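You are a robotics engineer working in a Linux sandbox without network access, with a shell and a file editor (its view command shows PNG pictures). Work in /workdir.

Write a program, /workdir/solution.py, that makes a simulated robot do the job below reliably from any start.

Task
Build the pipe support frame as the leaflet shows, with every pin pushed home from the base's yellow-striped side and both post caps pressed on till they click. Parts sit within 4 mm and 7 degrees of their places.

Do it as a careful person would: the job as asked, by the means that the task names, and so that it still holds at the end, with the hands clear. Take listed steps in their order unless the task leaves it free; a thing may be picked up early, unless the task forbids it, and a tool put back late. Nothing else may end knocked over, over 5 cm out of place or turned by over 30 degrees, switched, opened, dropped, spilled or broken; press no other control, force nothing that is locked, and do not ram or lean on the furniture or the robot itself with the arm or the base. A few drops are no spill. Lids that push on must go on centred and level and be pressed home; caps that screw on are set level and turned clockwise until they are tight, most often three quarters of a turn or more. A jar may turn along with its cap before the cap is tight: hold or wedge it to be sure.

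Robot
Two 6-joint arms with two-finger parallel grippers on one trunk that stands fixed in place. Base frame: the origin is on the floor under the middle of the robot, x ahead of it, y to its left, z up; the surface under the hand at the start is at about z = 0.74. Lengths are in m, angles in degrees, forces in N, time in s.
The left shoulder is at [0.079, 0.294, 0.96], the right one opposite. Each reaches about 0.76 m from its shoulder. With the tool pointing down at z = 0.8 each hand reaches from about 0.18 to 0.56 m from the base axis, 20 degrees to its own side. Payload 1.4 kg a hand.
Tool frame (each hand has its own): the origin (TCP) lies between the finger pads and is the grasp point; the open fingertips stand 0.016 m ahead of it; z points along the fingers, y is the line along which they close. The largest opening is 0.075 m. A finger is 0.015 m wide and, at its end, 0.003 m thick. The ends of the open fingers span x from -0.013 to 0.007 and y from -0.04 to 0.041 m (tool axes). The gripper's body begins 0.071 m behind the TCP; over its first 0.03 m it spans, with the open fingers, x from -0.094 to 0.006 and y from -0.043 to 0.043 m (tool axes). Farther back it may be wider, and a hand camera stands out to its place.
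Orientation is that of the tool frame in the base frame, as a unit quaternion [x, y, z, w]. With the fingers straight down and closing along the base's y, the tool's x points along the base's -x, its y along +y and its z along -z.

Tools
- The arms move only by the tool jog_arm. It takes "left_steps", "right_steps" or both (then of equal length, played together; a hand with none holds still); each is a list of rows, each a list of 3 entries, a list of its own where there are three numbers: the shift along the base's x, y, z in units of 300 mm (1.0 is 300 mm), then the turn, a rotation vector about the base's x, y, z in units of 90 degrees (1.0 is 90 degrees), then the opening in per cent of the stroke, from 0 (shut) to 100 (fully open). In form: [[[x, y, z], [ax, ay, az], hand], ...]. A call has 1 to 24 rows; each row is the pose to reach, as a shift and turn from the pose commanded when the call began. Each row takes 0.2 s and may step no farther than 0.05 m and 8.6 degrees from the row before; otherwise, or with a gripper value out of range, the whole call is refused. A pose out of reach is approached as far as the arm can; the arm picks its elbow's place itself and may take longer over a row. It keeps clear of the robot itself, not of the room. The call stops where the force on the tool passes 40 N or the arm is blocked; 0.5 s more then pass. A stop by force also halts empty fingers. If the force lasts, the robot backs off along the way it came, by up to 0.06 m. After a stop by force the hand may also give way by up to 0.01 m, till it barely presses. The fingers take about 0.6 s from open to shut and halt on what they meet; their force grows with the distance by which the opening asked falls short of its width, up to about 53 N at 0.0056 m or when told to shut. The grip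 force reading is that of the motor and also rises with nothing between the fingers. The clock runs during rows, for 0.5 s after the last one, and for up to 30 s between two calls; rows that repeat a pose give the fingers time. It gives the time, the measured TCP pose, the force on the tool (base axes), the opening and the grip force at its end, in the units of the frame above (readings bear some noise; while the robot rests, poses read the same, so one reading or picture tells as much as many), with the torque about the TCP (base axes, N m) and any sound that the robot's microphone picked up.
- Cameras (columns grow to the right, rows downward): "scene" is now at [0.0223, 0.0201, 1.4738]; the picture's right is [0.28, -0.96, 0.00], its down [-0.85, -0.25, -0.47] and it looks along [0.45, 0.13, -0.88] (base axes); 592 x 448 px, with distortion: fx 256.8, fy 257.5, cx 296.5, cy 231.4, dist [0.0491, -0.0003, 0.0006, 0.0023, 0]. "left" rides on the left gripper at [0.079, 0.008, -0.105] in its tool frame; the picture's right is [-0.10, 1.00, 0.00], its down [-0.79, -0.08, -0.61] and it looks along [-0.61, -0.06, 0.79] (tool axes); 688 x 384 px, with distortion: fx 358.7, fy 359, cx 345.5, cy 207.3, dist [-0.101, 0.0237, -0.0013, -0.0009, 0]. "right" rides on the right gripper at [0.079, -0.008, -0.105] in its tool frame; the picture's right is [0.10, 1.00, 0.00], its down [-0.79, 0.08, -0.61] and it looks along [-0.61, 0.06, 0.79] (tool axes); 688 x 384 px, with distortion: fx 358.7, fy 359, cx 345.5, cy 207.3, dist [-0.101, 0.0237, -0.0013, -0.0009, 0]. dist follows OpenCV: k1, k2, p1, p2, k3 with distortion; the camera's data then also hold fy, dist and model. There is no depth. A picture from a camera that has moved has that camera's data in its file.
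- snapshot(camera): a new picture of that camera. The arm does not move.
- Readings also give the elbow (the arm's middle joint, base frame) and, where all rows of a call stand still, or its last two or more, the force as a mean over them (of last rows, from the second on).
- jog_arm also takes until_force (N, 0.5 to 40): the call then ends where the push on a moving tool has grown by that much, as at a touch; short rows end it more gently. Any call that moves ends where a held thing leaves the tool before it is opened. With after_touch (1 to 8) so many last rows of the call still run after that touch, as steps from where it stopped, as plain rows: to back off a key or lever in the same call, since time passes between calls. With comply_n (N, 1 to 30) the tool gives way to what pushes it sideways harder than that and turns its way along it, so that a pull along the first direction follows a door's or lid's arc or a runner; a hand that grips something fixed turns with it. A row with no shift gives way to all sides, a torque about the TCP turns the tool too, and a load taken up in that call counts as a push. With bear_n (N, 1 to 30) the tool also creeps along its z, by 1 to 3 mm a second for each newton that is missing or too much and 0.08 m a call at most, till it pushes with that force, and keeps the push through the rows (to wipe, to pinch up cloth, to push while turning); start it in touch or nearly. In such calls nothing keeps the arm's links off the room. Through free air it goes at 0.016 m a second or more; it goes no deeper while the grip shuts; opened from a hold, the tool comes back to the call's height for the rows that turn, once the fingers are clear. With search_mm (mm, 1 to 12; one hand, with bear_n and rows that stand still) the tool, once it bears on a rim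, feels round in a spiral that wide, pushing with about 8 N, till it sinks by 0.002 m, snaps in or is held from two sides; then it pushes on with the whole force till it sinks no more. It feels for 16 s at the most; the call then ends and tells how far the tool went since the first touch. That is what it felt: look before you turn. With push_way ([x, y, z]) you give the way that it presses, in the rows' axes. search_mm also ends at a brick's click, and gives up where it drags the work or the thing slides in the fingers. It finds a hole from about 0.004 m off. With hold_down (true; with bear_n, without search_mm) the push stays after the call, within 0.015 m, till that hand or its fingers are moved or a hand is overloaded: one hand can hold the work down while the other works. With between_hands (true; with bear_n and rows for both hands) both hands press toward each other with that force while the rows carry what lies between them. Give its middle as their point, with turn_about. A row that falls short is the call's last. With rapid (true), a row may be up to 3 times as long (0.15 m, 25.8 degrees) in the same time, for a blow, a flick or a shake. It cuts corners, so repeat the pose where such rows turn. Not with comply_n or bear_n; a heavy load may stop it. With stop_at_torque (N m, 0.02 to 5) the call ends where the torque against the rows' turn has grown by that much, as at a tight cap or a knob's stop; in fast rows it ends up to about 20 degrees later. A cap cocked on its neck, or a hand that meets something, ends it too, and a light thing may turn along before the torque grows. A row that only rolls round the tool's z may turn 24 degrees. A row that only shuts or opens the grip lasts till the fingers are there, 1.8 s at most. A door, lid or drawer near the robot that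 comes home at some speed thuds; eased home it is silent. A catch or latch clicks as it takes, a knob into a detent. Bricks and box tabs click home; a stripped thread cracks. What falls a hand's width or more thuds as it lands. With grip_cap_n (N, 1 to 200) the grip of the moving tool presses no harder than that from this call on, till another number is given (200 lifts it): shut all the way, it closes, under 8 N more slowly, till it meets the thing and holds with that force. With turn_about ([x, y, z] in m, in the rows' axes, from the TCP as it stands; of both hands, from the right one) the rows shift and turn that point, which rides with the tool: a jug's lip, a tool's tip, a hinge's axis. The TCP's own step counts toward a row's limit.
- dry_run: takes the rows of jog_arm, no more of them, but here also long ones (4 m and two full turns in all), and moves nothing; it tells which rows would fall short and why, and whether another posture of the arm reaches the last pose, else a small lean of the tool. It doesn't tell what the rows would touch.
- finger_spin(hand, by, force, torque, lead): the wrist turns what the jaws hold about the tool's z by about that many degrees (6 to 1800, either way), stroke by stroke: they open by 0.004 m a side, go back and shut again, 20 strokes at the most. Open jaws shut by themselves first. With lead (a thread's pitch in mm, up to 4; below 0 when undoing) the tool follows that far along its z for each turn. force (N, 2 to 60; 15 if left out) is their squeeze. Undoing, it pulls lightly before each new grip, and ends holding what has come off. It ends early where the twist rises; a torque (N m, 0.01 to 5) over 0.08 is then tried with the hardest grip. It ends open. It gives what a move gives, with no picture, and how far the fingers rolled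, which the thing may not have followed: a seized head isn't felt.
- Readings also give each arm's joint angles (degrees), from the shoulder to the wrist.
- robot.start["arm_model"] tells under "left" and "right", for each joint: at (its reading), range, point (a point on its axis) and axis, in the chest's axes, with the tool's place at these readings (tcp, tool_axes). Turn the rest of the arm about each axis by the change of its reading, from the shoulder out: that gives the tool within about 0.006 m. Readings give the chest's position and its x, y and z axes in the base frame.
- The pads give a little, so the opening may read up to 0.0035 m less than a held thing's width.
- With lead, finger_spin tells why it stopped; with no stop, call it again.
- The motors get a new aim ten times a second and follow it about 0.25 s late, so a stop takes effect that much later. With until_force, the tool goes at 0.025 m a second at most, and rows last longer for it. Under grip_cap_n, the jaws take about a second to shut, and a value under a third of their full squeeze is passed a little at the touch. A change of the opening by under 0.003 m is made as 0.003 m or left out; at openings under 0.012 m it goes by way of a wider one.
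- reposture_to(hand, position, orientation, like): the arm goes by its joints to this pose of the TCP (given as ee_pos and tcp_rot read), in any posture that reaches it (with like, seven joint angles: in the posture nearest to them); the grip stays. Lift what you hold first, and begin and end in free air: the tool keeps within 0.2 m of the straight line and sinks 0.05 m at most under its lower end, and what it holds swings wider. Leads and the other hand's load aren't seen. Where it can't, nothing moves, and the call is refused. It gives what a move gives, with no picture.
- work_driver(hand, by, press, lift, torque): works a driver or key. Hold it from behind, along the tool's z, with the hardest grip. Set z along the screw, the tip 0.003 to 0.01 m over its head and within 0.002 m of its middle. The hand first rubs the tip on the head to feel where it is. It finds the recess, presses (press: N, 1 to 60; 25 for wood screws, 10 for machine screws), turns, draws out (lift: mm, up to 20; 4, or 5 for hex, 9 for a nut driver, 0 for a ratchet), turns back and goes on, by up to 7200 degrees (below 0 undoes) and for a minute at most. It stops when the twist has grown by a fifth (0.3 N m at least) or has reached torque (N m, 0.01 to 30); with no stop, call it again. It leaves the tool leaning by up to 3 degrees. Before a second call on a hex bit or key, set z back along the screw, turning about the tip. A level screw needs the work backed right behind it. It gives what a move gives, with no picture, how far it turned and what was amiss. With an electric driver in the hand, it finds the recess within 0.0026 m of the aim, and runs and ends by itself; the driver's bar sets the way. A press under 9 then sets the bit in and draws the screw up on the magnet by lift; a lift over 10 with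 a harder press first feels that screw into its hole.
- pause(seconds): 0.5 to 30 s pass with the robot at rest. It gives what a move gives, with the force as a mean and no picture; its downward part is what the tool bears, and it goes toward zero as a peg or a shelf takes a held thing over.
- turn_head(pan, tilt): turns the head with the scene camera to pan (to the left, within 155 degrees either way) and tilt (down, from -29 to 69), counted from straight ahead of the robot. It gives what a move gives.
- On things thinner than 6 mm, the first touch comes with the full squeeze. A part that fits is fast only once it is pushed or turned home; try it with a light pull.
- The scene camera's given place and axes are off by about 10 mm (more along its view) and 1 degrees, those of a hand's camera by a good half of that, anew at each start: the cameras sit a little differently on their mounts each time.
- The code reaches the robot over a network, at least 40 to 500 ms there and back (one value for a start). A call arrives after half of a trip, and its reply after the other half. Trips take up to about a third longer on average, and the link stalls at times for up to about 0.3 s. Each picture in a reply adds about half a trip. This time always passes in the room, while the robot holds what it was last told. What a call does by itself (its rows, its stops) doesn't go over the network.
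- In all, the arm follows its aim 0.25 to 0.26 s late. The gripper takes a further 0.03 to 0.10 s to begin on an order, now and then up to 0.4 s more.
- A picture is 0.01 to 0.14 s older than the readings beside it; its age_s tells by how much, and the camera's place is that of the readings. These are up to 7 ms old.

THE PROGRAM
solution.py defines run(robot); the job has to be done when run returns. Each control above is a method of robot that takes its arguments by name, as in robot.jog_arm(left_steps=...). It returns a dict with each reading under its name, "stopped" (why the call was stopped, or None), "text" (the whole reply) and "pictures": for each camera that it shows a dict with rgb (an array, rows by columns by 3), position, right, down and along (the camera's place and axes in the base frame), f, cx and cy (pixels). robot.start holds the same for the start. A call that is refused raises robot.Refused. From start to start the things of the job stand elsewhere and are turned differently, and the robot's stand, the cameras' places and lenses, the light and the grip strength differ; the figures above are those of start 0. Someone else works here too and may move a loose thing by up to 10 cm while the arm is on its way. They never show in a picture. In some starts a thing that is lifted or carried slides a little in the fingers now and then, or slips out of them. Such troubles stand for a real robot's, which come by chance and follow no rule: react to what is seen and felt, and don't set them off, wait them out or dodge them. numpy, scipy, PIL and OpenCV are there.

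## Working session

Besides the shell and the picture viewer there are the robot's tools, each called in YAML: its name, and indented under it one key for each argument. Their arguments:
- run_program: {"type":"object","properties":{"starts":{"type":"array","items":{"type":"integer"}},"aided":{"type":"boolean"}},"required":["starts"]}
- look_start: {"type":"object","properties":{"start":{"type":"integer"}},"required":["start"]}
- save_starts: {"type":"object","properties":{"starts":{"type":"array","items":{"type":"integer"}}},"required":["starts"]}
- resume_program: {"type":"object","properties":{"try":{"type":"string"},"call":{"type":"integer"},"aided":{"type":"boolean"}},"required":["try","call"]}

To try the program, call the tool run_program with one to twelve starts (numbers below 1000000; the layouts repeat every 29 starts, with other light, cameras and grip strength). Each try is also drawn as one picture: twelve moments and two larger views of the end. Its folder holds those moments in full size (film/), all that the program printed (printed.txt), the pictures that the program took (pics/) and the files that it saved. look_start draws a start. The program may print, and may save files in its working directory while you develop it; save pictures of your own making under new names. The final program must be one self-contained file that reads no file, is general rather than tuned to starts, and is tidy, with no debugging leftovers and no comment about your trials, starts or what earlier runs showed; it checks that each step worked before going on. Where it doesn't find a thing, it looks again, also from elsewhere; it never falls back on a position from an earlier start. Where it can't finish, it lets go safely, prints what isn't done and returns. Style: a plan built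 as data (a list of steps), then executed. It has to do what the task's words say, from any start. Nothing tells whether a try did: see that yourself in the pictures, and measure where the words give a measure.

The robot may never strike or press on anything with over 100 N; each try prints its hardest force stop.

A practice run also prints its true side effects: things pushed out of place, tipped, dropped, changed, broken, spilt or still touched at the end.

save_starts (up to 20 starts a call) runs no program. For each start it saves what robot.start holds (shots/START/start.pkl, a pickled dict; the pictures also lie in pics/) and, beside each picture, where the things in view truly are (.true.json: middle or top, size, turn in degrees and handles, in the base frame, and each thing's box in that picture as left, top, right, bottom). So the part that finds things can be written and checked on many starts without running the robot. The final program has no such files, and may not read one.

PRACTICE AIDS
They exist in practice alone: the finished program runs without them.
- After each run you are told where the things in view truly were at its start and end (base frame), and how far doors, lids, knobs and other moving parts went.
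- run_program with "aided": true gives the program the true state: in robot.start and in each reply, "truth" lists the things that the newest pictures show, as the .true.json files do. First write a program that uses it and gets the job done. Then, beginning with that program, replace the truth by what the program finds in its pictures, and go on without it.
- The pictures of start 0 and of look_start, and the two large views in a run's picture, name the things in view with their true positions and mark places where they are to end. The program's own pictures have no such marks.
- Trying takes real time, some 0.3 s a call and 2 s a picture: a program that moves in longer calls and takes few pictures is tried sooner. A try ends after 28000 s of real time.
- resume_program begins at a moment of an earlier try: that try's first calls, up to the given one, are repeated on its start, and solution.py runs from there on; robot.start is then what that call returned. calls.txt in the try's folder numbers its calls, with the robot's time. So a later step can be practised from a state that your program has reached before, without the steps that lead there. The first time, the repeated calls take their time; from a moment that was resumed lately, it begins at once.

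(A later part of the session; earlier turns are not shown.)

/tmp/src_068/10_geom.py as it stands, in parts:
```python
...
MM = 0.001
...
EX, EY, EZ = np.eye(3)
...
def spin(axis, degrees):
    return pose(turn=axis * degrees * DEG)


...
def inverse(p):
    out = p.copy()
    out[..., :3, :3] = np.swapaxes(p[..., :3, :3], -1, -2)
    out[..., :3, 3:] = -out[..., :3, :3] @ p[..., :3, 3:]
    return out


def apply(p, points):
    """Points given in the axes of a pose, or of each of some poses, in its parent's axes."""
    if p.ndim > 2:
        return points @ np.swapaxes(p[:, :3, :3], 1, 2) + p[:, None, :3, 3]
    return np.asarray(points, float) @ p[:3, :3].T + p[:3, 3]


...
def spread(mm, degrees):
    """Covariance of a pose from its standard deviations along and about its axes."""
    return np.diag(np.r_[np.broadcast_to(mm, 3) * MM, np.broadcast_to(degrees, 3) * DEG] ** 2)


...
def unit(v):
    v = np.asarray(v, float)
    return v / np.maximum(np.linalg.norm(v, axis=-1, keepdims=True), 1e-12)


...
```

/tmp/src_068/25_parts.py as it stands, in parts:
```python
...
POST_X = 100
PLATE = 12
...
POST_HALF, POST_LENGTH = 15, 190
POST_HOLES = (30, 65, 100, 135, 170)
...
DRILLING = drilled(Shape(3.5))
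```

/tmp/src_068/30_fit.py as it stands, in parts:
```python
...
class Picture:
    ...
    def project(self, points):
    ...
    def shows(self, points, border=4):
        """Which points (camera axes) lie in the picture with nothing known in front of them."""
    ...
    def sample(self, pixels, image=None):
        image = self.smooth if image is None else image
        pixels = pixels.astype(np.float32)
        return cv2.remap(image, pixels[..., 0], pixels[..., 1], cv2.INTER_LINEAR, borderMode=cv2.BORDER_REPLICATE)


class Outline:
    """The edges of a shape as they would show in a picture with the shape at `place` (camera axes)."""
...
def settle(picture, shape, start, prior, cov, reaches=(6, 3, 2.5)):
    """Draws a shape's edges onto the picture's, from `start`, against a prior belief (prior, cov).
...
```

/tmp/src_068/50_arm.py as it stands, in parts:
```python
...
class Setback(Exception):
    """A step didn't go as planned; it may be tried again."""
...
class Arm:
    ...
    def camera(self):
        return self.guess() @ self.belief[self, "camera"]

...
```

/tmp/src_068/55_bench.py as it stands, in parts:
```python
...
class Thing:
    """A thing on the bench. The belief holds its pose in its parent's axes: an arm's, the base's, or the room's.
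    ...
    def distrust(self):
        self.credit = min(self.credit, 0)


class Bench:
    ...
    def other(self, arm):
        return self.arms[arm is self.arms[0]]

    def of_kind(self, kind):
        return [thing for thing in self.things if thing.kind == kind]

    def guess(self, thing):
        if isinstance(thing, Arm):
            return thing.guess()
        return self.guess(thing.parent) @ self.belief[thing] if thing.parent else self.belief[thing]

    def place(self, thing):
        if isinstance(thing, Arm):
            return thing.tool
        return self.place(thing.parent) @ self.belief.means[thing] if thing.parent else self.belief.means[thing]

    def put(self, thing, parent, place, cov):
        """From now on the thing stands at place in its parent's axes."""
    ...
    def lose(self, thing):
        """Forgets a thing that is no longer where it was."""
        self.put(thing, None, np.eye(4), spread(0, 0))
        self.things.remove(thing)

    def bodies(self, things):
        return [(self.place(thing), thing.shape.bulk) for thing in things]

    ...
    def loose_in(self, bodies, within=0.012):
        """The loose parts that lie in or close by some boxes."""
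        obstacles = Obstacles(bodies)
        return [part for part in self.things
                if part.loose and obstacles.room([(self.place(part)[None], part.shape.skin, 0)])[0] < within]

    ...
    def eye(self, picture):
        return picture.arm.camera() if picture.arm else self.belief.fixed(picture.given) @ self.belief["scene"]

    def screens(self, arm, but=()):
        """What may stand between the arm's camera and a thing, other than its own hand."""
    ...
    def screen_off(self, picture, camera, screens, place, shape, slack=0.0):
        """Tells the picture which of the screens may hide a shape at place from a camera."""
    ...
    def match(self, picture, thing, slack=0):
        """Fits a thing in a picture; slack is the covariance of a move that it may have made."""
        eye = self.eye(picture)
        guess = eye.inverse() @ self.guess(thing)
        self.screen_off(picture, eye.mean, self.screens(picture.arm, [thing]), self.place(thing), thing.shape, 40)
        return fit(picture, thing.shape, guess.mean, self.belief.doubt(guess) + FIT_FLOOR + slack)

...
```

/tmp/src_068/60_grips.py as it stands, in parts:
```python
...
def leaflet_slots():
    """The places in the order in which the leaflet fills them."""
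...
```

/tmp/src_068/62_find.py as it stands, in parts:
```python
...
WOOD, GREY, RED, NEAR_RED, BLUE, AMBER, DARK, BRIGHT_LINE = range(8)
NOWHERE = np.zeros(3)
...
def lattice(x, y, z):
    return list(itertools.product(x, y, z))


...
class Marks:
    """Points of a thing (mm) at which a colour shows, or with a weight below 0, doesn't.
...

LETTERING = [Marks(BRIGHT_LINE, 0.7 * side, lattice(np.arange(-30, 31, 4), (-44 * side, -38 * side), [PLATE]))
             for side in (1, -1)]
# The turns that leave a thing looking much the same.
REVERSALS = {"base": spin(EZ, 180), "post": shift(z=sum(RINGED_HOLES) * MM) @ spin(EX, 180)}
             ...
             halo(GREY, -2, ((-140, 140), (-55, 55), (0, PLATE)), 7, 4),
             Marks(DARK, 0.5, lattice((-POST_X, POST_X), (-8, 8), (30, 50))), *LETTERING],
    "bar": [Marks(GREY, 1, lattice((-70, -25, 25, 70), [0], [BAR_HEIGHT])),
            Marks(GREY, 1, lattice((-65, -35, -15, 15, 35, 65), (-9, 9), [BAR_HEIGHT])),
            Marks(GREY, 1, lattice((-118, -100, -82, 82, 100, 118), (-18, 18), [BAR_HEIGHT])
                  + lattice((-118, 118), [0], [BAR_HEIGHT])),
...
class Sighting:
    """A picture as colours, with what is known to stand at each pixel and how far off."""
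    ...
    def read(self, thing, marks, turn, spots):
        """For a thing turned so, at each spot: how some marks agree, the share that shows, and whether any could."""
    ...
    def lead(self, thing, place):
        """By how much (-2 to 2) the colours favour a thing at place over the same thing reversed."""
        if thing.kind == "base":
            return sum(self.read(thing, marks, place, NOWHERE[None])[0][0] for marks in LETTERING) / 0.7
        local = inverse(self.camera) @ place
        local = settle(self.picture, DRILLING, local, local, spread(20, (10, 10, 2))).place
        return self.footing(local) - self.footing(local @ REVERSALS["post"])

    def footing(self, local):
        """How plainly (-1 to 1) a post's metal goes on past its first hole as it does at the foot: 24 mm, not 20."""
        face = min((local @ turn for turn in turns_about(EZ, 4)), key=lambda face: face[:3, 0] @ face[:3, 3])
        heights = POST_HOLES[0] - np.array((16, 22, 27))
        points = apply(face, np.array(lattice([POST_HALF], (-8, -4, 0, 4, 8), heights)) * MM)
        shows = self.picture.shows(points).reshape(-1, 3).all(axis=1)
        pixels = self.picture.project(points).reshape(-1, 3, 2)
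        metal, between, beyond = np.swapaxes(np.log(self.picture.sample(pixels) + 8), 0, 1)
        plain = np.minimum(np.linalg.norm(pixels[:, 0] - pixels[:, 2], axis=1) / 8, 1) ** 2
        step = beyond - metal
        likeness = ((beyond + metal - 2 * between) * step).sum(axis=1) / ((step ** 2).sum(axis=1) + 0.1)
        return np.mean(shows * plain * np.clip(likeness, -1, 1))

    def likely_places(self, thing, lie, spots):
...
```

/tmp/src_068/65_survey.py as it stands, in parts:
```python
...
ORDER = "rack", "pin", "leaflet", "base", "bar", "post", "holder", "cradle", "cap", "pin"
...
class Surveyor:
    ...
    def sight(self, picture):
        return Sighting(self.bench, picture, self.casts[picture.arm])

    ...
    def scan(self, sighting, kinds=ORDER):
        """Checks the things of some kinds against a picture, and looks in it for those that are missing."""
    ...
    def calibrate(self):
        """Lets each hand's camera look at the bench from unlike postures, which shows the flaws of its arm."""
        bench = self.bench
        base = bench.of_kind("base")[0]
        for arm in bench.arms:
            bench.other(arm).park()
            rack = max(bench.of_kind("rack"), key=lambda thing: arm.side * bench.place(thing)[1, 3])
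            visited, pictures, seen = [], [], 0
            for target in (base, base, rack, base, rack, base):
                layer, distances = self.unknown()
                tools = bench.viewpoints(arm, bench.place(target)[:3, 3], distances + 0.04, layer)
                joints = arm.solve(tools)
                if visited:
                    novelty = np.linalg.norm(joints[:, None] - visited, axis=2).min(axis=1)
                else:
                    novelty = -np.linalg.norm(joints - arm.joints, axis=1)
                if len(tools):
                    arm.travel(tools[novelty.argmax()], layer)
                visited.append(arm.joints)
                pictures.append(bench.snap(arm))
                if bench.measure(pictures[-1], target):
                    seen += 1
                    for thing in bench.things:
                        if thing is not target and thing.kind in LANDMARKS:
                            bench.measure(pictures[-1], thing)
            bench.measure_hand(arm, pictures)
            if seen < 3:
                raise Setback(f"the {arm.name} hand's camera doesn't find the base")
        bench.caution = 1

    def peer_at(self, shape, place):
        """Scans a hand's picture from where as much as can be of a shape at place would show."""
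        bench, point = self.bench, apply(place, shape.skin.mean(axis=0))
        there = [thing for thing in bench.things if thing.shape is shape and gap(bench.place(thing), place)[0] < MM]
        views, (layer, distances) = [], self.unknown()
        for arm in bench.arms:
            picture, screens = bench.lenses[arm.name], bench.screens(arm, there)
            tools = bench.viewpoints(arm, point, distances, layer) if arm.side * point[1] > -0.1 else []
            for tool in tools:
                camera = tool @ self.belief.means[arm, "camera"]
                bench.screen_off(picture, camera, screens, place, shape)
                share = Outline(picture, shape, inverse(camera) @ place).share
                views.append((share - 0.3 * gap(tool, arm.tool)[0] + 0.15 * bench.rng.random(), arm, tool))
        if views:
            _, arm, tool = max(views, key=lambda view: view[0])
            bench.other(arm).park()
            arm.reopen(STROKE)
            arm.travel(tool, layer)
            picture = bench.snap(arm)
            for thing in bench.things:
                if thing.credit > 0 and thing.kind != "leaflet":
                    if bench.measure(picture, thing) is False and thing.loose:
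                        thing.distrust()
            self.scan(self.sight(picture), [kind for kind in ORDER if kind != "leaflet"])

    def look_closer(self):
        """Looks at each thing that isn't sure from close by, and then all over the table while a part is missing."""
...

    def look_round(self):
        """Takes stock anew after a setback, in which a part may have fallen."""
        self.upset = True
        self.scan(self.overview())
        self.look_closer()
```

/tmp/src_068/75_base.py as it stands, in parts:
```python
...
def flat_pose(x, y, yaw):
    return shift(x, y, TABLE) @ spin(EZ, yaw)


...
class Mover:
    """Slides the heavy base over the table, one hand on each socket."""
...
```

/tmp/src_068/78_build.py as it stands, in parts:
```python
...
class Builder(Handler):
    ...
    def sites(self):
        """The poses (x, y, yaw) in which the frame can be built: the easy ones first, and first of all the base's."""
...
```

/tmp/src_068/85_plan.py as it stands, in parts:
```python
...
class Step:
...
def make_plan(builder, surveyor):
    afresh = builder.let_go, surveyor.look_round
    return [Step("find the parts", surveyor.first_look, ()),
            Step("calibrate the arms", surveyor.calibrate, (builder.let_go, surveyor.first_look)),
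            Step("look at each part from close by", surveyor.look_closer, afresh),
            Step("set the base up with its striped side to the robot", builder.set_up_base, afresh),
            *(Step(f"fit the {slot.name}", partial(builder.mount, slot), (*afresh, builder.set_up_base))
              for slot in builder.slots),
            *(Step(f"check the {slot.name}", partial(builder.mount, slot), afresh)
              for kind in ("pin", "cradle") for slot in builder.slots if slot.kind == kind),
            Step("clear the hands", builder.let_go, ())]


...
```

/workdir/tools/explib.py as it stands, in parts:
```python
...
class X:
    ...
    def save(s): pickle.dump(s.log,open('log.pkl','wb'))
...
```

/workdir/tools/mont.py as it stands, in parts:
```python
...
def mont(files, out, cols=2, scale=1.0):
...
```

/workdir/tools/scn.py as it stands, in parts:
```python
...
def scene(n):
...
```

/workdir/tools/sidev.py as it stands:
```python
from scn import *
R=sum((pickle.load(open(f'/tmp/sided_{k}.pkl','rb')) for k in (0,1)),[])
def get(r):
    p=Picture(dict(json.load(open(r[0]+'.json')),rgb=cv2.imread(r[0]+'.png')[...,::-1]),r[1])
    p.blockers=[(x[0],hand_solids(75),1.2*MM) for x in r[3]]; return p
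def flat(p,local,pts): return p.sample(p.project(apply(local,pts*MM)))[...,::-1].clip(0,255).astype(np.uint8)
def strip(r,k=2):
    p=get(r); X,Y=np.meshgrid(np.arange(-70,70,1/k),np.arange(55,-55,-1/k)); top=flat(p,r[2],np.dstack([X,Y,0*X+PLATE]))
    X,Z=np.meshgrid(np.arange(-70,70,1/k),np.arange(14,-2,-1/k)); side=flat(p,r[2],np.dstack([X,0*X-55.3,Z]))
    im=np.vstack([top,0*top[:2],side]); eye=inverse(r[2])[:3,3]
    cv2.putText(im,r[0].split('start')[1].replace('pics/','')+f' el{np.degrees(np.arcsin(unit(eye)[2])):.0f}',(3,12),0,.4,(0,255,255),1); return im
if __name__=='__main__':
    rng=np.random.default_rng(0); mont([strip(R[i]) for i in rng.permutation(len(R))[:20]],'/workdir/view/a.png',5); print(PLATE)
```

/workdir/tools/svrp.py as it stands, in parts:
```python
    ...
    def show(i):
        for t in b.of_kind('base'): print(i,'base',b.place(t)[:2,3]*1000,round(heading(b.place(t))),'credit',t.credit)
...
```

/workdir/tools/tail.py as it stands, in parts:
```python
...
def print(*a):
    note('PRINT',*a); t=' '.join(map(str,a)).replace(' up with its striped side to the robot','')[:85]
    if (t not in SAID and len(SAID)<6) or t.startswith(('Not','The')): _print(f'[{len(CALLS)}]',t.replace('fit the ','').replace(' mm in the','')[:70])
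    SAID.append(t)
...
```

View /workdir/view/a.png

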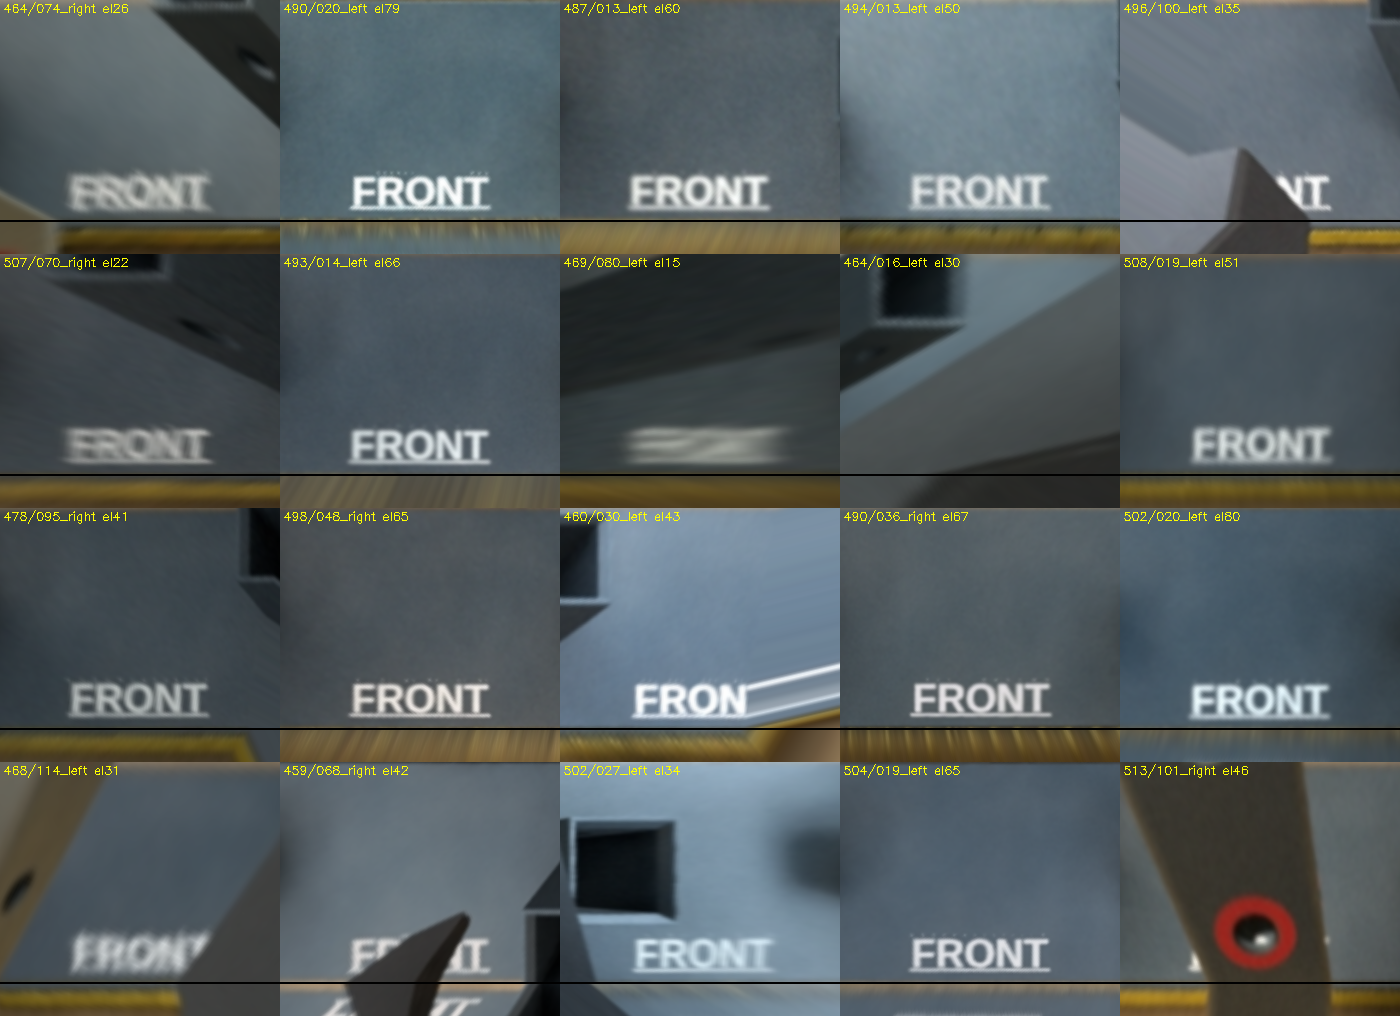

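```bash
cd /workdir; cat > /tmp/e.py <<'E'
import sys; sys.path.insert(0,'/workdir/tools')
from sidev import *
def logs(p,local,pts):
    pts=apply(local,np.array(pts)*MM); return np.log(p.sample(p.project(pts)[None])[0]+8),p.shows(pts)
XS=np.arange(-56,57,4)
def lettered(p,local):
    c,s=logs(p,local,lattice(XS,(-45,-41,-37,-27,-23),[PLATE])); c=c[:,1].reshape(-1,5); s=s.reshape(-1,5).all(1)
    con=c[:,:3].mean(1)-c[:,3:].max(1)
    light=s*np.clip((con-0.05)/0.2,0,1)
    return light[np.abs(XS)<34].mean()-light[np.abs(XS)>42].mean()
def striped(p,local):
    c,s=logs(p,local,lattice(np.arange(-120,121,8),[-55.5],[7])); eye=unit(inverse(local)[:3,3])
    y=c[:,1]-c[:,2]
    return (np.median(y[s]) if s.any() else 0),s.mean(),-eye[1]
rows=[]
for r in R:
    p=get(r); rows.append([bool(r[1]),*(v for L in (r[2],r[2]@spin(EZ,180)) for v in (lettered(p,L),*striped(p,L)))])
A=np.array(rows,float); np.save('/tmp/A.npy',A)
for name,m in (('hand',A[:,0]>0),('scene',A[:,0]==0)):
    B=A[m]; print(name,len(B)); q=(0,1,5,10,25,50,75,90,99,100); np.set_printoptions(precision=2)
    print(' true ',np.percentile(B[:,1],q)); print(' false',np.percentile(B[:,5],q)); print(' lead',np.percentile(B[:,1]-B[:,5],q))
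    for lo,hi in ((0.15,.3),(.3,.5),(.5,1)):
        t=B[(B[:,4]>lo)&(B[:,4]<=hi)&(B[:,3]>.4)]; f=B[(B[:,8]>lo)&(B[:,8]<=hi)&(B[:,7]>.4)]
        if len(t) and len(f): print(' stripe',lo,len(t),np.percentile(t[:,2],q),'\n   plain',len(f),np.percentile(f[:,6],q))
bad=np.argsort(-A[:,5])[:10]; print(A[bad][:,[1,5]].T)
def rev(r): return (r[0],r[1],r[2]@spin(EZ,180),*r[3:])
mont([strip(rev(R[i])) for i in bad],'/workdir/view/a.png',5)
E
tools/py /tmp/e.py
```

```text
hand 1533
 true  [-0.5  -0.13  0.    0.    0.    0.8   0.89  0.96  1.    1.  ]
 false [-0.82 -0.46 -0.21 -0.08  0.    0.    0.    0.    0.24  0.93]
 lead [-0.5  -0.23  0.    0.    0.01  0.8   0.9   0.99  1.36  1.7 ]
 stripe 0.15 118 [0.04 0.1  0.2  0.25 0.31 0.38 0.44 0.56 0.7  0.72] 
   plain 76 [-0.05 -0.03  0.02  0.05  0.09  0.13  0.16  0.18  0.24  0.26]
 stripe 0.3 223 [0.03 0.11 0.41 0.52 0.61 0.71 0.81 0.92 1.08 1.13] 
   plain 91 [-0.08 -0.05 -0.01  0.03  0.07  0.11  0.14  0.17  0.2   0.21]
 stripe 0.5 374 [0.23 0.61 0.81 0.87 0.98 1.12 1.27 1.37 1.48 1.58] 
   plain 177 [-0.11 -0.09 -0.05 -0.01  0.03  0.06  0.1   0.13  0.17  0.21]
scene 76
 true  [0.66 0.68 0.8  0.92 0.99 1.   1.   1.   1.   1.  ]
 false [-0.03 -0.02 -0.    0.    0.    0.    0.    0.    0.    0.  ]
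 lead [0.66 0.68 0.8  0.92 0.99 1.   1.   1.   1.01 1.03]
 stripe 0.15 6 [0.17 0.17 0.17 0.17 0.18 0.19 0.23 0.26 0.28 0.28] 
   plain 2 [0.19 0.19 0.19 0.19 0.19 0.2  0.21 0.21 0.21 0.21]
 stripe 0.3 32 [0.18 0.2  0.25 0.26 0.28 0.32 0.36 0.41 0.47 0.49] 
   plain 10 [0.05 0.05 0.07 0.09 0.16 0.21 0.21 0.25 0.27 0.27]
 stripe 0.5 12 [0.27 0.27 0.28 0.29 0.31 0.38 0.41 0.49 0.52 0.53] 
   plain 7 [0.07 0.07 0.07 0.07 0.08 0.09 0.11 0.12 0.13 0.13]
[[0.47 0.18 0.   0.   0.38 0.94 1.   0.   0.69 1.  ]
 [0.93 0.62 0.37 0.37 0.37 0.35 0.35 0.34 0.34 0.32]]
```

View /workdir/view/a.png

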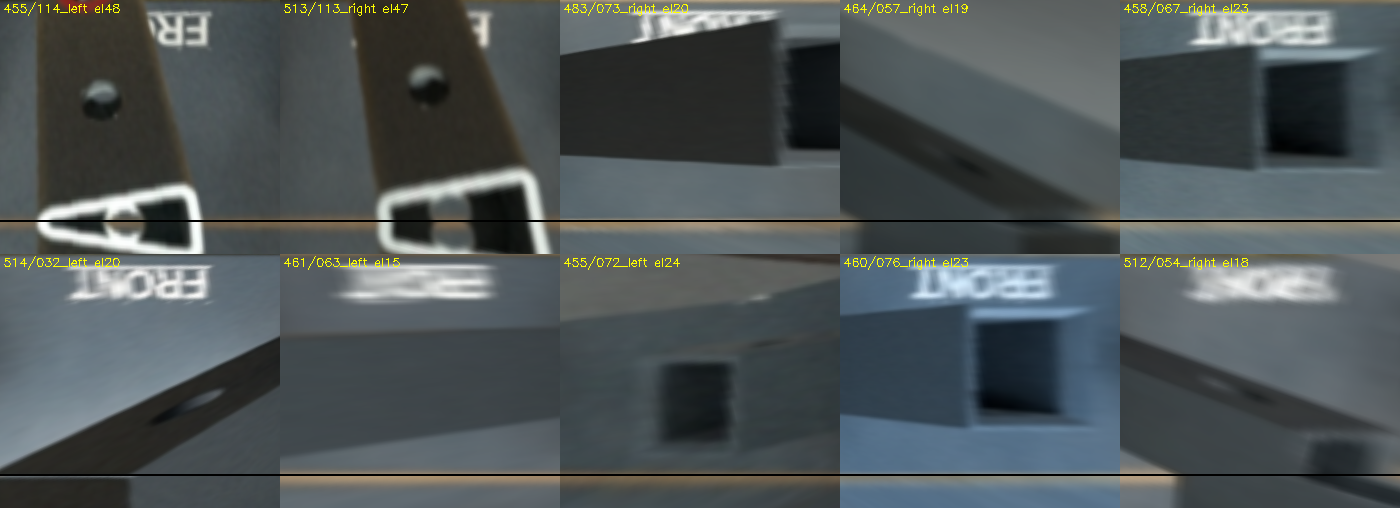

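```bash
cd /workdir; python3 - <<'E'
def sub(f,a,b):
    s=open(f).read(); assert s.count(a)==1,(f,a); open(f,'w').write(s.replace(a,b))
sub('src/62_find.py','''        if thing.kind == "base":
            return sum(self.read(thing, marks, place, NOWHERE[None])[0][0] for marks in LETTERING) / 0.7
        local = inverse(self.camera) @ place
        local = settle(self.picture, DRILLING, local, local, spread(20, (10, 10, 2))).place
        return self.footing(local) - self.footing(local @ REVERSALS["post"])

''','''        if any(other.parent is thing for other in self.bench.things):
            return place[:3, 0] @ self.bench.place(thing)[:3, 0]
        local, cues = inverse(self.camera) @ place, (self.lettering, self.stripe)
        if thing.kind == "post":
            local, cues = settle(self.picture, DRILLING, local, local, spread(20, (10, 10, 2))).place, (self.footing,)
        return sum(cue(local) - cue(local @ REVERSALS[thing.kind]) for cue in cues)

    def logs(self, local, *axes):
        """The logs of the colours on a lattice (mm) of a thing, and where the lattice shows."""
        points, shape = apply(local, np.array(lattice(*axes)) * MM), [len(axis) for axis in axes if len(axis) > 1]
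        colours = self.picture.sample(self.picture.project(points)[None])
        return np.log(colours + 8).reshape(*shape, 3), self.picture.shows(points).reshape(shape)

    def lettering(self, local):
        """How plainly (0 to 1) the word on a base is lighter than the plate beside and behind it."""
        along = np.arange(-52, 53, 4)
        logs, shows = self.logs(local, along, (-45, -41, -37, -27, -23), [PLATE])
        edge, behind, word = logs[:, :3, 1].mean(axis=1), logs[:, 3:, 1].max(axis=1), np.abs(along) < 34
        contrast = edge - np.maximum(behind, edge[np.abs(along) > 42].mean())
        return np.mean((shows.all(axis=1) * np.clip((contrast - 0.05) / 0.2, 0, 1))[word])

    def stripe(self, local):
        """How plainly (0 to 1) a base's front edge is yellow."""
        logs, shows = self.logs(local, np.arange(-120, 121, 8), [-55.5], [7])
        facing = unit(inverse(local)[:3, 3])[1] < -0.3
        return facing * np.mean(shows * np.clip((logs[:, 1] - logs[:, 2] - 0.3) / 0.3, 0, 1))

''')
sub('src/62_find.py','''        heights = POST_HOLES[0] - np.array((16, 22, 27))
        points = apply(face, np.array(lattice([POST_HALF], (-8, -4, 0, 4, 8), heights)) * MM)
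        shows = self.picture.shows(points).reshape(-1, 3).all(axis=1)
        pixels = self.picture.project(points).reshape(-1, 3, 2)
        metal, between, beyond = np.swapaxes(np.log(self.picture.sample(pixels) + 8), 0, 1)
        plain = np.minimum(np.linalg.norm(pixels[:, 0] - pixels[:, 2], axis=1) / 8, 1) ** 2
        step = beyond - metal
        likeness = ((beyond + metal - 2 * between) * step).sum(axis=1) / ((step ** 2).sum(axis=1) + 0.1)
        return np.mean(shows * plain * np.clip(likeness, -1, 1))
''','''        heights = POST_HOLES[0] - np.array((16, 22, 27))
        logs, shows = self.logs(face, [POST_HALF], (-8, -4, 0, 4, 8), heights)
        metal, between, beyond = np.swapaxes(logs, 0, 1)
        pixels = self.picture.project(apply(face, np.array(lattice([POST_HALF], [0], heights)) * MM))
        plain = min(np.linalg.norm(pixels[0] - pixels[2]) / 8, 1) ** 2
        step = beyond - metal
        likeness = ((beyond + metal - 2 * between) * step).sum(axis=1) / ((step ** 2).sum(axis=1) + 0.1)
        return plain * np.mean(shows.all(axis=1) * np.clip(likeness, -1, 1))
''')
sub('src/62_find.py','''LETTERING = [Marks(BRIGHT_LINE, 0.7 * side, lattice(np.arange(-30, 31, 4), (-44 * side, -38 * side), [PLATE]))
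             for side in (1, -1)]
''','')
sub('src/62_find.py','''lattice((-POST_X, POST_X), (-8, 8), (30, 50))), *LETTERING],
''','''lattice((-POST_X, POST_X), (-8, 8), (30, 50))),
             *(Marks(BRIGHT_LINE, 0.7 * side, lattice(np.arange(-30, 31, 4), (-44 * side, -38 * side), [PLATE]))
               for side in (1, -1))],
''')
sub('src/62_find.py','''"""By how much (-2 to 2) the colours favour a thing at place over the same thing reversed."""''',
 '''"""By how much (-2 to 2) a thing at place is likelier than reversed. One that bears parts hasn't been turned."""''')
sub('src/65_survey.py','''    def peer_at(self, shape, place):
        """Scans a hand's picture from where as much as can be of a shape at place would show."""
''','''    def peer_at(self, shape, place, side=NOWHERE):
        """Scans and gives a hand's picture from where as much as can be of a shape at place, or of a side, shows."""
''')
sub('src/65_survey.py','''                share = Outline(picture, shape, inverse(camera) @ place).share
''','''                share = Outline(picture, shape, inverse(camera) @ place).share + side @ unit(camera[:3, 3] - point)
''')
sub('src/65_survey.py','''            self.scan(self.sight(picture), [kind for kind in ORDER if kind != "leaflet"])

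''','''            sighting = self.sight(picture)
            self.scan(sighting, [kind for kind in ORDER if kind != "leaflet"])
            return sighting

''')
sub('src/65_survey.py','''    def look_round(self):
''','''    def check_stripe(self):
        """Makes sure that the yellow stripe runs along that edge of the base which faces the robot."""
        bench, base = self.bench, self.bench.of_kind("base")[0]
        sighting = self.peer_at(base.shape, bench.place(base), -EX)
        found = bench.match(sighting.picture, base) if sighting else None
        if not found or sighting.stripe(found.place) < 0.4 or bench.place(base)[0, 1] < 0:
            base.distrust()
            raise Setback("the stripe doesn't show on the robot's side")

    def look_round(self):
''')
sub('src/85_plan.py','''    afresh = builder.let_go, surveyor.look_round
''','''    afresh = builder.let_go, surveyor.look_round
    rebased = *afresh, builder.set_up_base
''')
sub('src/85_plan.py','''            *(Step(f"fit the {slot.name}", partial(builder.mount, slot), (*afresh, builder.set_up_base))
              for slot in builder.slots),
''','''            Step("check the stripe", surveyor.check_stripe, rebased),
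            *(Step(f"fit the {slot.name}", partial(builder.mount, slot), rebased) for slot in builder.slots),
''')
E
grep -n "def base" -B2 -A4 src/7*.py; grep -n "SITES" -A3 src/7*.py | head; grep -n "^EX\|EX, " src/10_geom.py | head -3
cat > /tmp/e2.py <<'E'
import sys; sys.path.insert(0,'/workdir/tools')
from sidev import *
class B: things=[]
rows=[]; t=Thing('base')
for r in R:
    s=Sighting.__new__(Sighting); s.picture=get(r); s.camera=np.eye(4); s.bench=B
    rows.append([bool(r[1]),s.lead(t,r[2]),*(f(L) for f in (s.lettering,s.stripe) for L in (r[2],r[2]@spin(EZ,180))),np.linalg.norm(r[2][:3,3])])
A=np.array(rows,float); np.set_printoptions(precision=2); q=(0,.2,1,5,10,25,50,75,90,99,99.8,100)
for name,m in (('hand',A[:,0]>0),('scene',A[:,0]==0)):
    print(name,m.sum())
    for k,n in enumerate(('lead','word','no word','stripe','no stripe')): print(f'{n:10}',np.percentile(A[m,k+1],q))
for i in np.argsort(A[:,1])[:6]: print(R[i][0],A[i])
E
tools/py /tmp/e2.py; tools/py tools/svrp.py 069_start514 514 77 | grep -v "^      8"
```

```text
src/78_build.py-41-
src/78_build.py-42-    @property
src/78_build.py:43:    def base(self):
src/78_build.py-44-        return self.bench.of_kind("base")[0]
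src/78_build.py-45-
src/78_build.py-46-    def goal(self, slot):
src/78_build.py-47-        """Where the slot truly is, going by the parts that lead to it."""
src/78_build.py:29:SITES = [*((x, y, skew) for x in (0.445, 0.46, 0.43)
src/78_build.py-30-           for y, skew in ((0.03, 8), (0, 8), (0.045, 0), (-0.03, 8), (0.02, 18))),
src/78_build.py-31-         *itertools.product((0.437, 0.424, 0.416), (0.03, 0), (8, 3))]
src/78_build.py-32-EASY = 20
--
src/78_build.py:95:        for site in own + [(x, middle + side * y, -90 - side * skew) for x, y, skew in SITES]:
src/78_build.py-96-            cost = self.ease(flat_pose(*site))
src/78_build.py-97-            if cost < EASY:
src/78_build.py-98-                yield site
23:EX, EY, EZ = np.eye(3)
hand 1533
lead       [-0.05 -0.    0.    0.    0.    0.26  0.9   1.55  1.85  1.99  2.    2.  ]
word       [0.   0.   0.   0.   0.   0.   0.82 0.9  0.97 1.   1.   1.  ]
no word    [0.   0.   0.   0.   0.   0.   0.   0.   0.   0.1  0.29 0.73]
stripe     [0.   0.   0.   0.   0.   0.   0.   0.74 1.   1.   1.   1.  ]
no stripe  [0.   0.   0.   0.   0.   0.   0.   0.   0.   0.   0.04 0.05]
scene 76
lead       [0.73 0.74 0.8  0.94 0.99 1.   1.   1.12 1.32 1.67 1.72 1.73]
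word       [0.69 0.69 0.72 0.9  0.97 1.   1.   1.   1.   1.   1.   1.  ]
no word    [0. 0. 0. 0. 0. 0. 0. 0. 0. 0. 0. 0.]
stripe     [0.   0.   0.   0.   0.   0.   0.01 0.13 0.32 0.69 0.73 0.74]
no stripe  [0.   0.   0.   0.   0.   0.   0.   0.   0.   0.02 0.04 0.05]
/workdir/runs/061_start480/pics/086_left [ 1.   -0.05  0.03  0.06  0.    0.02  0.52]
/workdir/runs/058_start465/pics/060_right [ 1.   -0.02  0.    0.02  0.    0.    0.34]
/workdir/runs/057_start451/pics/023_left [ 1.   -0.01  0.12  0.08  0.    0.04  0.37]
/workdir/runs/057_start447/pics/065_right [ 1.   -0.    0.    0.    0.    0.    0.34]
/workdir/runs/058_start467/pics/077_right [ 1.   -0.    0.    0.    0.    0.    0.39]
/workdir/runs/059_start457/pics/050_right [ 1.   -0.    0.    0.    0.    0.    0.34]
8 base [402.2  98.7] -91 credit 0
cal base [410.   97.8] -91 credit 0
56 base [410.1  97.7] -91 credit 0
58 base [410.5  97.5] -91 credit 0
61 base [410.5  97.4] -91 credit 0
      63 [410.  95.] yaw 89 sup 0.83 n369 rate [0.7 0.9] lead 0.00 worth 1.37 sure False
      63 [410.  95.] yaw -91 sup 0.83 n439 rate [0.5 0.9] lead 0.00 worth 1.27 sure False
      63 [410.  95.] yaw 89 sup 0.83 n369 rate [0.7 0.9] lead 0.00 worth 1.39 sure False
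      63 [410.  96.] yaw -91 sup 0.83 n439 rate [0.5 0.9] lead 0.00 worth 1.29 sure False
      63 [410.  95.] yaw 89 sup 0.83 n369 rate [0.7 0.9] lead 0.00 worth 1.40 sure False
      63 [410.  95.] yaw -91 sup 0.83 n439 rate [0.5 0.9] lead 0.00 worth 1.30 sure False
      63 [407.  96.] yaw 91 sup 0.70 n318 rate [0.7 0.9] lead 0.00 worth 1.24 sure False
      63 [407.  96.] yaw -89 sup 0.59 n387 rate [0.4 0.9] lead 0.00 worth 1.01 sure False
63 base [410.2  96.6] -91 credit -1
      69 [413.  93.] yaw -92 sup 0.84 n370 rate [0.8 0.8] lead 0.87 worth 1.46 sure True
      69 [413.  93.] yaw -92 sup 0.84 n370 rate [0.8 0.8] lead 0.88 worth 1.43 sure True
      69 [413.  93.] yaw -92 sup 0.84 n370 rate [0.8 0.8] lead 0.88 worth 1.46 sure True
      69 [413.  93.] yaw -92 sup 0.84 n370 rate [0.8 0.8] lead 0.87 worth 1.43 sure True
      69 [413.  93.] yaw -92 sup 0.84 n370 rate [0.8 0.8] lead 0.88 worth 1.45 sure True
      69 [413.  93.] yaw -92 sup 0.84 n370 rate [0.8 0.8] lead 0.88 worth 1.45 sure True
69 base [412.4  95.6] -92 credit 1
72 base [414.1  95.3] -92 credit 1
74 base [413.8  95.3] -92 credit 1
77 base [413.8  95.4] -92 credit 1
```

```bash
cd /workdir; python3 - <<'E'
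def sub(f,a,b):
    s=open(f).read(); assert s.count(a)==1,(f,a); open(f,'w').write(s.replace(a,b))
sub('src/55_bench.py','''    def guess(self, thing):
''','''    @property
    def base(self):
        if not self.of_kind("base"):
            raise Setback("the base isn't to be seen")
        return self.of_kind("base")[0]

    def guess(self, thing):
''')
sub('src/78_build.py','''        return self.bench.of_kind("base")[0]
''','''        return self.bench.base
''')
sub('src/65_survey.py','''        bench = self.bench
        base = bench.of_kind("base")[0]
''','''        bench, base = self.bench, self.bench.base
''')
sub('src/65_survey.py','''self.bench, self.bench.of_kind("base")[0]''','''self.bench, self.bench.base''')
E
cat tools/scn.py | sed -n 20,60p; cat > /tmp/m.py <<'E'
import sys; sys.path.insert(0,'/workdir/tools')
from scn import *
class Got(Exception): pass
out=[]
for n in range(int(sys.argv[1]),29,2):
    b=scene(n); b=b[0] if isinstance(b,tuple) else b
    S=Surveyor(b); B=Builder(b,leaflet_slots()); base=b.base
    for t in b.things: t.credit=1
    site=next(B.sites()); m=Mover(b,base)
    b.put(base,None,flat_pose(*site),spread(1,1))
    for t in b.loose_in(b.bodies([base])): b.lose(t); 
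    while len(b.of_kind('post'))<2: b.put(Thing('post'),None,flat_pose(.6,.4*(-1)**len(b.of_kind('post')),0),spread(1,1)).credit=1
    res=[]
    for k in range(3):
        for a in b.arms:
            def travel(tool,more=(),a=a): raise Got(a,tool)
            a.travel=travel; a.park=lambda:None; a.reopen=lambda w:None
        try: S.peer_at(base.shape,b.place(base),-EX); res.append('none')
        except Got as g:
            a,tool=g.args; cam=tool@b.belief.means[a,'camera']; p=b.lenses[a.name]; b.screen_off(p,cam,b.screens(a,[base]),b.place(base),base.shape,40)
            L=inverse(cam)@b.place(base); sh=p.shows(apply(L,np.array(lattice(np.arange(-120,121,8),[-55.5],[7]))*MM)).mean(); e=unit(inverse(L)[:3,3])
            res.append(f'{a.name[0]} sh{sh:.2f} f{-e[1]:.2f} d{np.linalg.norm(L[:3,3]):.2f}')
    print(n,np.round(site,2).tolist(),res,flush=True)
E
tools/py /tmp/m.py 0 > /tmp/m0.txt 2>&1 & tools/py /tmp/m.py 1; wait; cat /tmp/m0.txt
```

```text
        if t['name']=='leaflet' and t['centre'][1]<.45: b.put(Thing('leaflet'),None,pose((*t['centre'][:2],TABLE),EZ*(t['yaw']+90)*DEG)@shift(-0.0965)@spin(EY,LEAFLET_LEAN),spread(5,1))
    P=np.array([b.place(p)[:3,3] for p in b.of_kind('pin')]); c0=np.median(P[P[:,1]<0],axis=0)*[1,1,0]+[0,.3,TABLE]
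    for s in(1,-1):
        c=c0+[0,.3*s,0]
        b.put(Thing('rack'),None,pose(c),spread(1,1)); b.put(Thing('holder'),None,pose(c+[0.13,-s*0.066,0]),spread(1,1))
    b.table_edges=np.array([(-1,0,max(.196,c0[0]-.22)),(0,-1,c0[1]-.45),(1,0,-.84)]); Surveyor(b).fence_off()
    return Builder(b,leaflet_slots())
Traceback (most recent call last):
  File "/tmp/m.py", line 7, in <module>
    S=Surveyor(b); B=Builder(b,leaflet_slots()); base=b.base
  File "/workdir/src/65_survey.py", line 89, in __init__
    self.casts = {picture.arm: colour_cast(picture) for picture in bench.lenses.values()}
                                                                   ^^^^^^^^^^^^
AttributeError: 'Builder' object has no attribute 'lenses'Traceback (most recent call last):
  File "/tmp/m.py", line 7, in <module>
    S=Surveyor(b); B=Builder(b,leaflet_slots()); base=b.base
  File "/workdir/src/65_survey.py", line 89, in __init__
    self.casts = {picture.arm: colour_cast(picture) for picture in bench.lenses.values()}
                                                                   ^^^^^^^^^^^^
AttributeError: 'Builder' object has no attribute 'lenses'
```

```bash
cd /workdir; sed -i 's/b=scene(n); b=b\[0\] if isinstance(b,tuple) else b/b=scene(n).bench/' /tmp/m.py; tools/py /tmp/m.py 0 > /tmp/m0.txt 2>&1 & tools/py /tmp/m.py 1; wait; cat /tmp/m0.txt
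```

```text
1 [0.44, -0.1, -82.0] ['r sh1.00 f0.85 d0.28', 'r sh1.00 f0.78 d0.28', 'r sh1.00 f0.79 d0.34']
3 [0.44, -0.1, -82.0] ['r sh1.00 f0.85 d0.28', 'r sh1.00 f0.78 d0.28', 'r sh1.00 f0.79 d0.34']
5 [0.44, 0.06, -98.0] ['l sh1.00 f0.78 d0.28', 'l sh1.00 f0.80 d0.34', 'l sh1.00 f0.80 d0.34']
7 [0.44, -0.05, -82.0] ['r sh1.00 f0.79 d0.28', 'r sh1.00 f0.77 d0.34', 'r sh1.00 f0.80 d0.34']
9 [0.44, 0.06, -98.0] ['r sh1.00 f0.75 d0.34', 'l sh1.00 f0.78 d0.28', 'r sh1.00 f0.77 d0.28']
11 [0.44, 0.06, -98.0] ['r sh1.00 f0.75 d0.34', 'l sh1.00 f0.77 d0.34', 'r sh1.00 f0.79 d0.28']
13 [0.44, 0.1, -94.0] ['l sh1.00 f0.79 d0.34', 'l sh1.00 f0.79 d0.34', 'l sh1.00 f0.79 d0.34']
15 [0.44, -0.1, -82.0] ['r sh1.00 f0.85 d0.28', 'r sh1.00 f0.78 d0.28', 'r sh1.00 f0.79 d0.34']
17 [0.44, 0.11, -98.0] ['l sh1.00 f0.79 d0.34', 'l sh1.00 f0.79 d0.34', 'l sh1.00 f0.79 d0.28']
19 [0.44, 0.06, -98.0] ['l sh1.00 f0.78 d0.28', 'l sh1.00 f0.80 d0.34', 'l sh1.00 f0.78 d0.28']
21 [0.44, 0.11, -98.0] ['l sh1.00 f0.69 d0.34', 'l sh1.00 f0.76 d0.28', 'l sh1.00 f0.78 d0.28']
23 [0.44, -0.05, -82.0] ['r sh1.00 f0.79 d0.28', 'r sh1.00 f0.75 d0.34', 'r sh1.00 f0.80 d0.34']
25 [0.44, -0.05, -82.0] ['r sh1.00 f0.79 d0.28', 'r sh1.00 f0.79 d0.28', 'l sh1.00 f0.79 d0.28']
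27 [0.44, 0.11, -98.0] ['l sh1.00 f0.79 d0.34', 'l sh1.00 f0.79 d0.34', 'l sh1.00 f0.79 d0.28']
0 [0.44, 0.11, -98.0] ['l sh1.00 f0.69 d0.34', 'l sh1.00 f0.76 d0.28', 'l sh1.00 f0.78 d0.28']
2 [0.44, -0.1, -82.0] ['r sh1.00 f0.85 d0.28', 'r sh1.00 f0.78 d0.28', 'r sh1.00 f0.79 d0.34']
4 [0.44, 0.06, -98.0] ['r sh1.00 f0.75 d0.34', 'l sh1.00 f0.76 d0.28', 'l sh1.00 f0.79 d0.28']
6 [0.44, -0.1, -82.0] ['r sh1.00 f0.85 d0.28', 'r sh1.00 f0.80 d0.34', 'r sh1.00 f0.75 d0.34']
8 [0.44, -0.05, -82.0] ['r sh1.00 f0.79 d0.28', 'r sh1.00 f0.75 d0.34', 'r sh1.00 f0.80 d0.34']
10 [0.44, -0.1, -82.0] ['r sh1.00 f0.80 d0.34', 'r sh1.00 f0.79 d0.34', 'r sh1.00 f0.77 d0.34']
12 [0.44, -0.05, -82.0] ['r sh1.00 f0.79 d0.28', 'r sh1.00 f0.77 d0.34', 'r sh1.00 f0.80 d0.34']
14 [0.44, -0.1, -82.0] ['r sh1.00 f0.85 d0.28', 'r sh0.97 f0.78 d0.28', 'r sh0.97 f0.79 d0.34']
16 [0.44, -0.1, -82.0] ['r sh1.00 f0.85 d0.28', 'r sh1.00 f0.79 d0.34', 'r sh1.00 f0.78 d0.34']
18 [0.44, -0.05, -82.0] ['r sh1.00 f0.79 d0.28', 'r sh1.00 f0.77 d0.34', 'r sh1.00 f0.80 d0.34']
20 [0.44, -0.05, -82.0] ['l sh1.00 f0.79 d0.28', 'r sh1.00 f0.76 d0.34', 'l sh1.00 f0.78 d0.34']
22 [0.44, -0.05, -82.0] ['r sh1.00 f0.79 d0.28', 'r sh1.00 f0.77 d0.34', 'r sh1.00 f0.80 d0.34']
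24 [0.44, -0.05, -82.0] ['r sh1.00 f0.79 d0.28', 'r sh1.00 f0.75 d0.34', 'r sh1.00 f0.80 d0.34']
26 [0.44, 0.06, -98.0] ['r sh1.00 f0.75 d0.34', 'l sh1.00 f0.77 d0.34', 'r sh1.00 f0.79 d0.28']
28 [0.45, -0.05, -87.0] ['r sh1.00 f0.80 d0.34', 'r sh1.00 f0.79 d0.28', 'l sh1.00 f0.79 d0.28']
```

```bash
cd /workdir; cat > /tmp/flipb.py <<'E'
_plan2=make_plan
def make_plan(b,s):
    p=_plan2(b,s)
    def flip():
        m=b.bench.belief; P=b.bench.place(b.base)@spin(EZ,180); b.bench.put(b.base,None,P,spread((2,2,.3),(.05,.05,.5)))
    return p[:4]+[Step('flip',flip,())]+p[4:7]+p[-1:]
_st=Sighting.stripe
def stripe(self,local):
    r=_st(self,local)
    if sys._getframe(1).f_code.co_name=='check_stripe': print('stripe',round(r,2))
    return r
import sys
Sighting.stripe=stripe
E
tools/dv /tmp/flipb.py
```

```text
(no output)
```

run_program:
  starts: [514,509]

```text
start 514: the program ran to its end; ended at 495 s after 220 calls; force stops 0; side effects: none; picture: runs/073_start514/film.png
truly, at the start (base frame, m): frame base middle [0.414, 0.093, 0.768], turned -91.0 degrees; frame post middle [0.416, 0.507, 0.835], turned -59.0 degrees; frame pin middle [0.388, 0.432, 0.763], turned -90.0 degrees; frame pin middle [0.388, 0.38, 0.763], turned -90.0 degrees; frame pin middle [0.388, 0.328, 0.763], turned -90.0 degrees; frame crossbar middle [0.29, 0.387, 0.755], turned -88.0 degrees; pipe cradle middle [0.535, 0.214, 0.755], turned -40.0 degrees; frame post middle [0.275, 0.04, 0.835], turned -105.0 degrees; frame pin middle [0.388, -0.168, 0.763], turned -90.0 degrees; frame pin middle [0.388, -0.22, 0.763], turned -90.0 degrees; frame pin middle [0.388, -0.272, 0.763], turned -90.0 degrees; frame crossbar middle [0.289, -0.245, 0.755], turned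 -84.0 degrees; pipe cradle middle [0.546, 0.02, 0.755], turned 173.0 degrees; post cap middle [0.569, 0.484, 0.751], turned 7.0 degrees; post cap middle [0.519, -0.34, 0.751], turned 50.0 degrees; leaflet middle [0.741, 0.134, 0.873], turned -85.0 degrees
truly, at the end (base frame, m): frame base middle [0.445, 0.11, 0.768], turned 80.0 degrees; frame pin middle [0.388, 0.38, 0.763], turned -90.0 degrees; frame pin middle [0.388, 0.328, 0.763], turned -90.0 degrees; frame crossbar middle [0.29, 0.387, 0.755], turned -88.0 degrees; pipe cradle middle [0.598, 0.089, 0.755], turned -91.0 degrees; frame post middle [0.237, 0.289, 0.835], turned 0.0 degrees; frame pin middle [0.388, -0.168, 0.763], turned -90.0 degrees; frame crossbar middle [0.289, -0.245, 0.755], turned -84.0 degrees; pipe cradle middle [0.546, 0.02, 0.755], turned 173.0 degrees; leaflet middle [0.741, 0.134, 0.873], turned -85.0 degrees; lock bolt middle [0.378, 0.644, 0.772], turned -90.0 degrees
(most recent call last):
  File "solution.py", line 3323, in run
    try: _run(Logged(robot))
         ~~~~^^^^^^^^^^^^^^^
  File "solution.py", line 3226, in run
    if not attempt(step, setbacks):
           ~~~~~~~^^^^^^^^^^^^^^^^
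  File "solution.py", line 3214, in attempt
    action()
    ~~~~~~^^
  File "solution.py", line 2204, in check_stripe
    sighting = self.peer_at(base.shape, bench.place(base), -EX)
  File "solution.py", line 3288, in new
    if show: note(name,show(self,*a))
                       ~~~~^^^^^^^^^
TypeError: <lambda>() takes 3 positional arguments but 4 were given

cpu 78 calls 220

start 509: the program ran to its end; ended at 370 s after 156 calls; force stops 0; side effects: none; picture: runs/073_start509/film.png
truly, at the start (base frame, m): frame base middle [0.458, -0.008, 0.768], turned 88.0 degrees; frame post middle [0.348, 0.062, 0.835], turned -59.0 degrees; frame pin middle [0.388, 0.282, 0.763], turned -90.0 degrees; frame pin middle [0.388, 0.23, 0.763], turned -90.0 degrees; frame pin middle [0.388, 0.178, 0.763], turned -90.0 degrees; frame crossbar middle [0.243, 0.246, 0.755], turned -89.0 degrees; pipe cradle middle [0.632, 0.259, 0.755], turned -107.0 degrees; frame post middle [0.627, -0.357, 0.835], turned -45.0 degrees; frame pin middle [0.388, -0.318, 0.763], turned -90.0 degrees; frame pin middle [0.388, -0.37, 0.763], turned -90.0 degrees; frame pin middle [0.388, -0.422, 0.763], turned -90.0 degrees; frame crossbar middle [0.336, -0.137, 0.755], turned 79.0 degrees; pipe cradle middle [0.586, -0.422, 0.755], turned -66.0 degrees; post cap middle [0.545, 0.332, 0.751], turned 132.0 degrees; post cap middle [0.488, -0.394, 0.751], turned -140.0 degrees; leaflet middle [0.691, -0.095, 0.873], turned -86.0 degrees
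truly, at the end (base frame, m): frame base middle [0.441, -0.1, 0.768], turned 99.0 degrees; frame post middle [0.269, 0.086, 0.835], turned -90.0 degrees; frame pin middle [0.388, 0.23, 0.763], turned -90.0 degrees; frame pin middle [0.388, 0.178, 0.763], turned -90.0 degrees; frame crossbar middle [0.243, 0.246, 0.755], turned -89.0 degrees; pipe cradle middle [0.632, 0.259, 0.755], turned -107.0 degrees; frame post middle [0.627, -0.357, 0.835], turned -45.0 degrees; frame pin middle [0.388, -0.318, 0.763], turned -90.0 degrees; frame pin middle [0.388, -0.37, 0.763], turned -90.0 degrees; frame pin middle [0.388, -0.422, 0.763], turned -90.0 degrees; frame crossbar middle [0.272, -0.153, 0.755], turned 91.0 degrees; pipe cradle middle [0.586, -0.422, 0.755], turned -66.0 degrees; post cap middle [0.545, 0.332, 0.751], turned 132.0 degrees; post cap middle [0.488, -0.394, 0.751], turned -140.0 degrees; leaflet middle [0.691, -0.095, 0.873], turned -86.0 degrees
(most recent call last):
  File "solution.py", line 3323, in run
    try: _run(Logged(robot))
         ~~~~^^^^^^^^^^^^^^^
  File "solution.py", line 3226, in run
    if not attempt(step, setbacks):
           ~~~~~~~^^^^^^^^^^^^^^^^
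  File "solution.py", line 3214, in attempt
    action()
    ~~~~~~^^
  File "solution.py", line 2204, in check_stripe
    sighting = self.peer_at(base.shape, bench.place(base), -EX)
  File "solution.py", line 3288, in new
    if show: note(name,show(self,*a))
                       ~~~~^^^^^^^^^
TypeError: <lambda>() takes 3 positional arguments but 4 were given

cpu 69 calls 156
```

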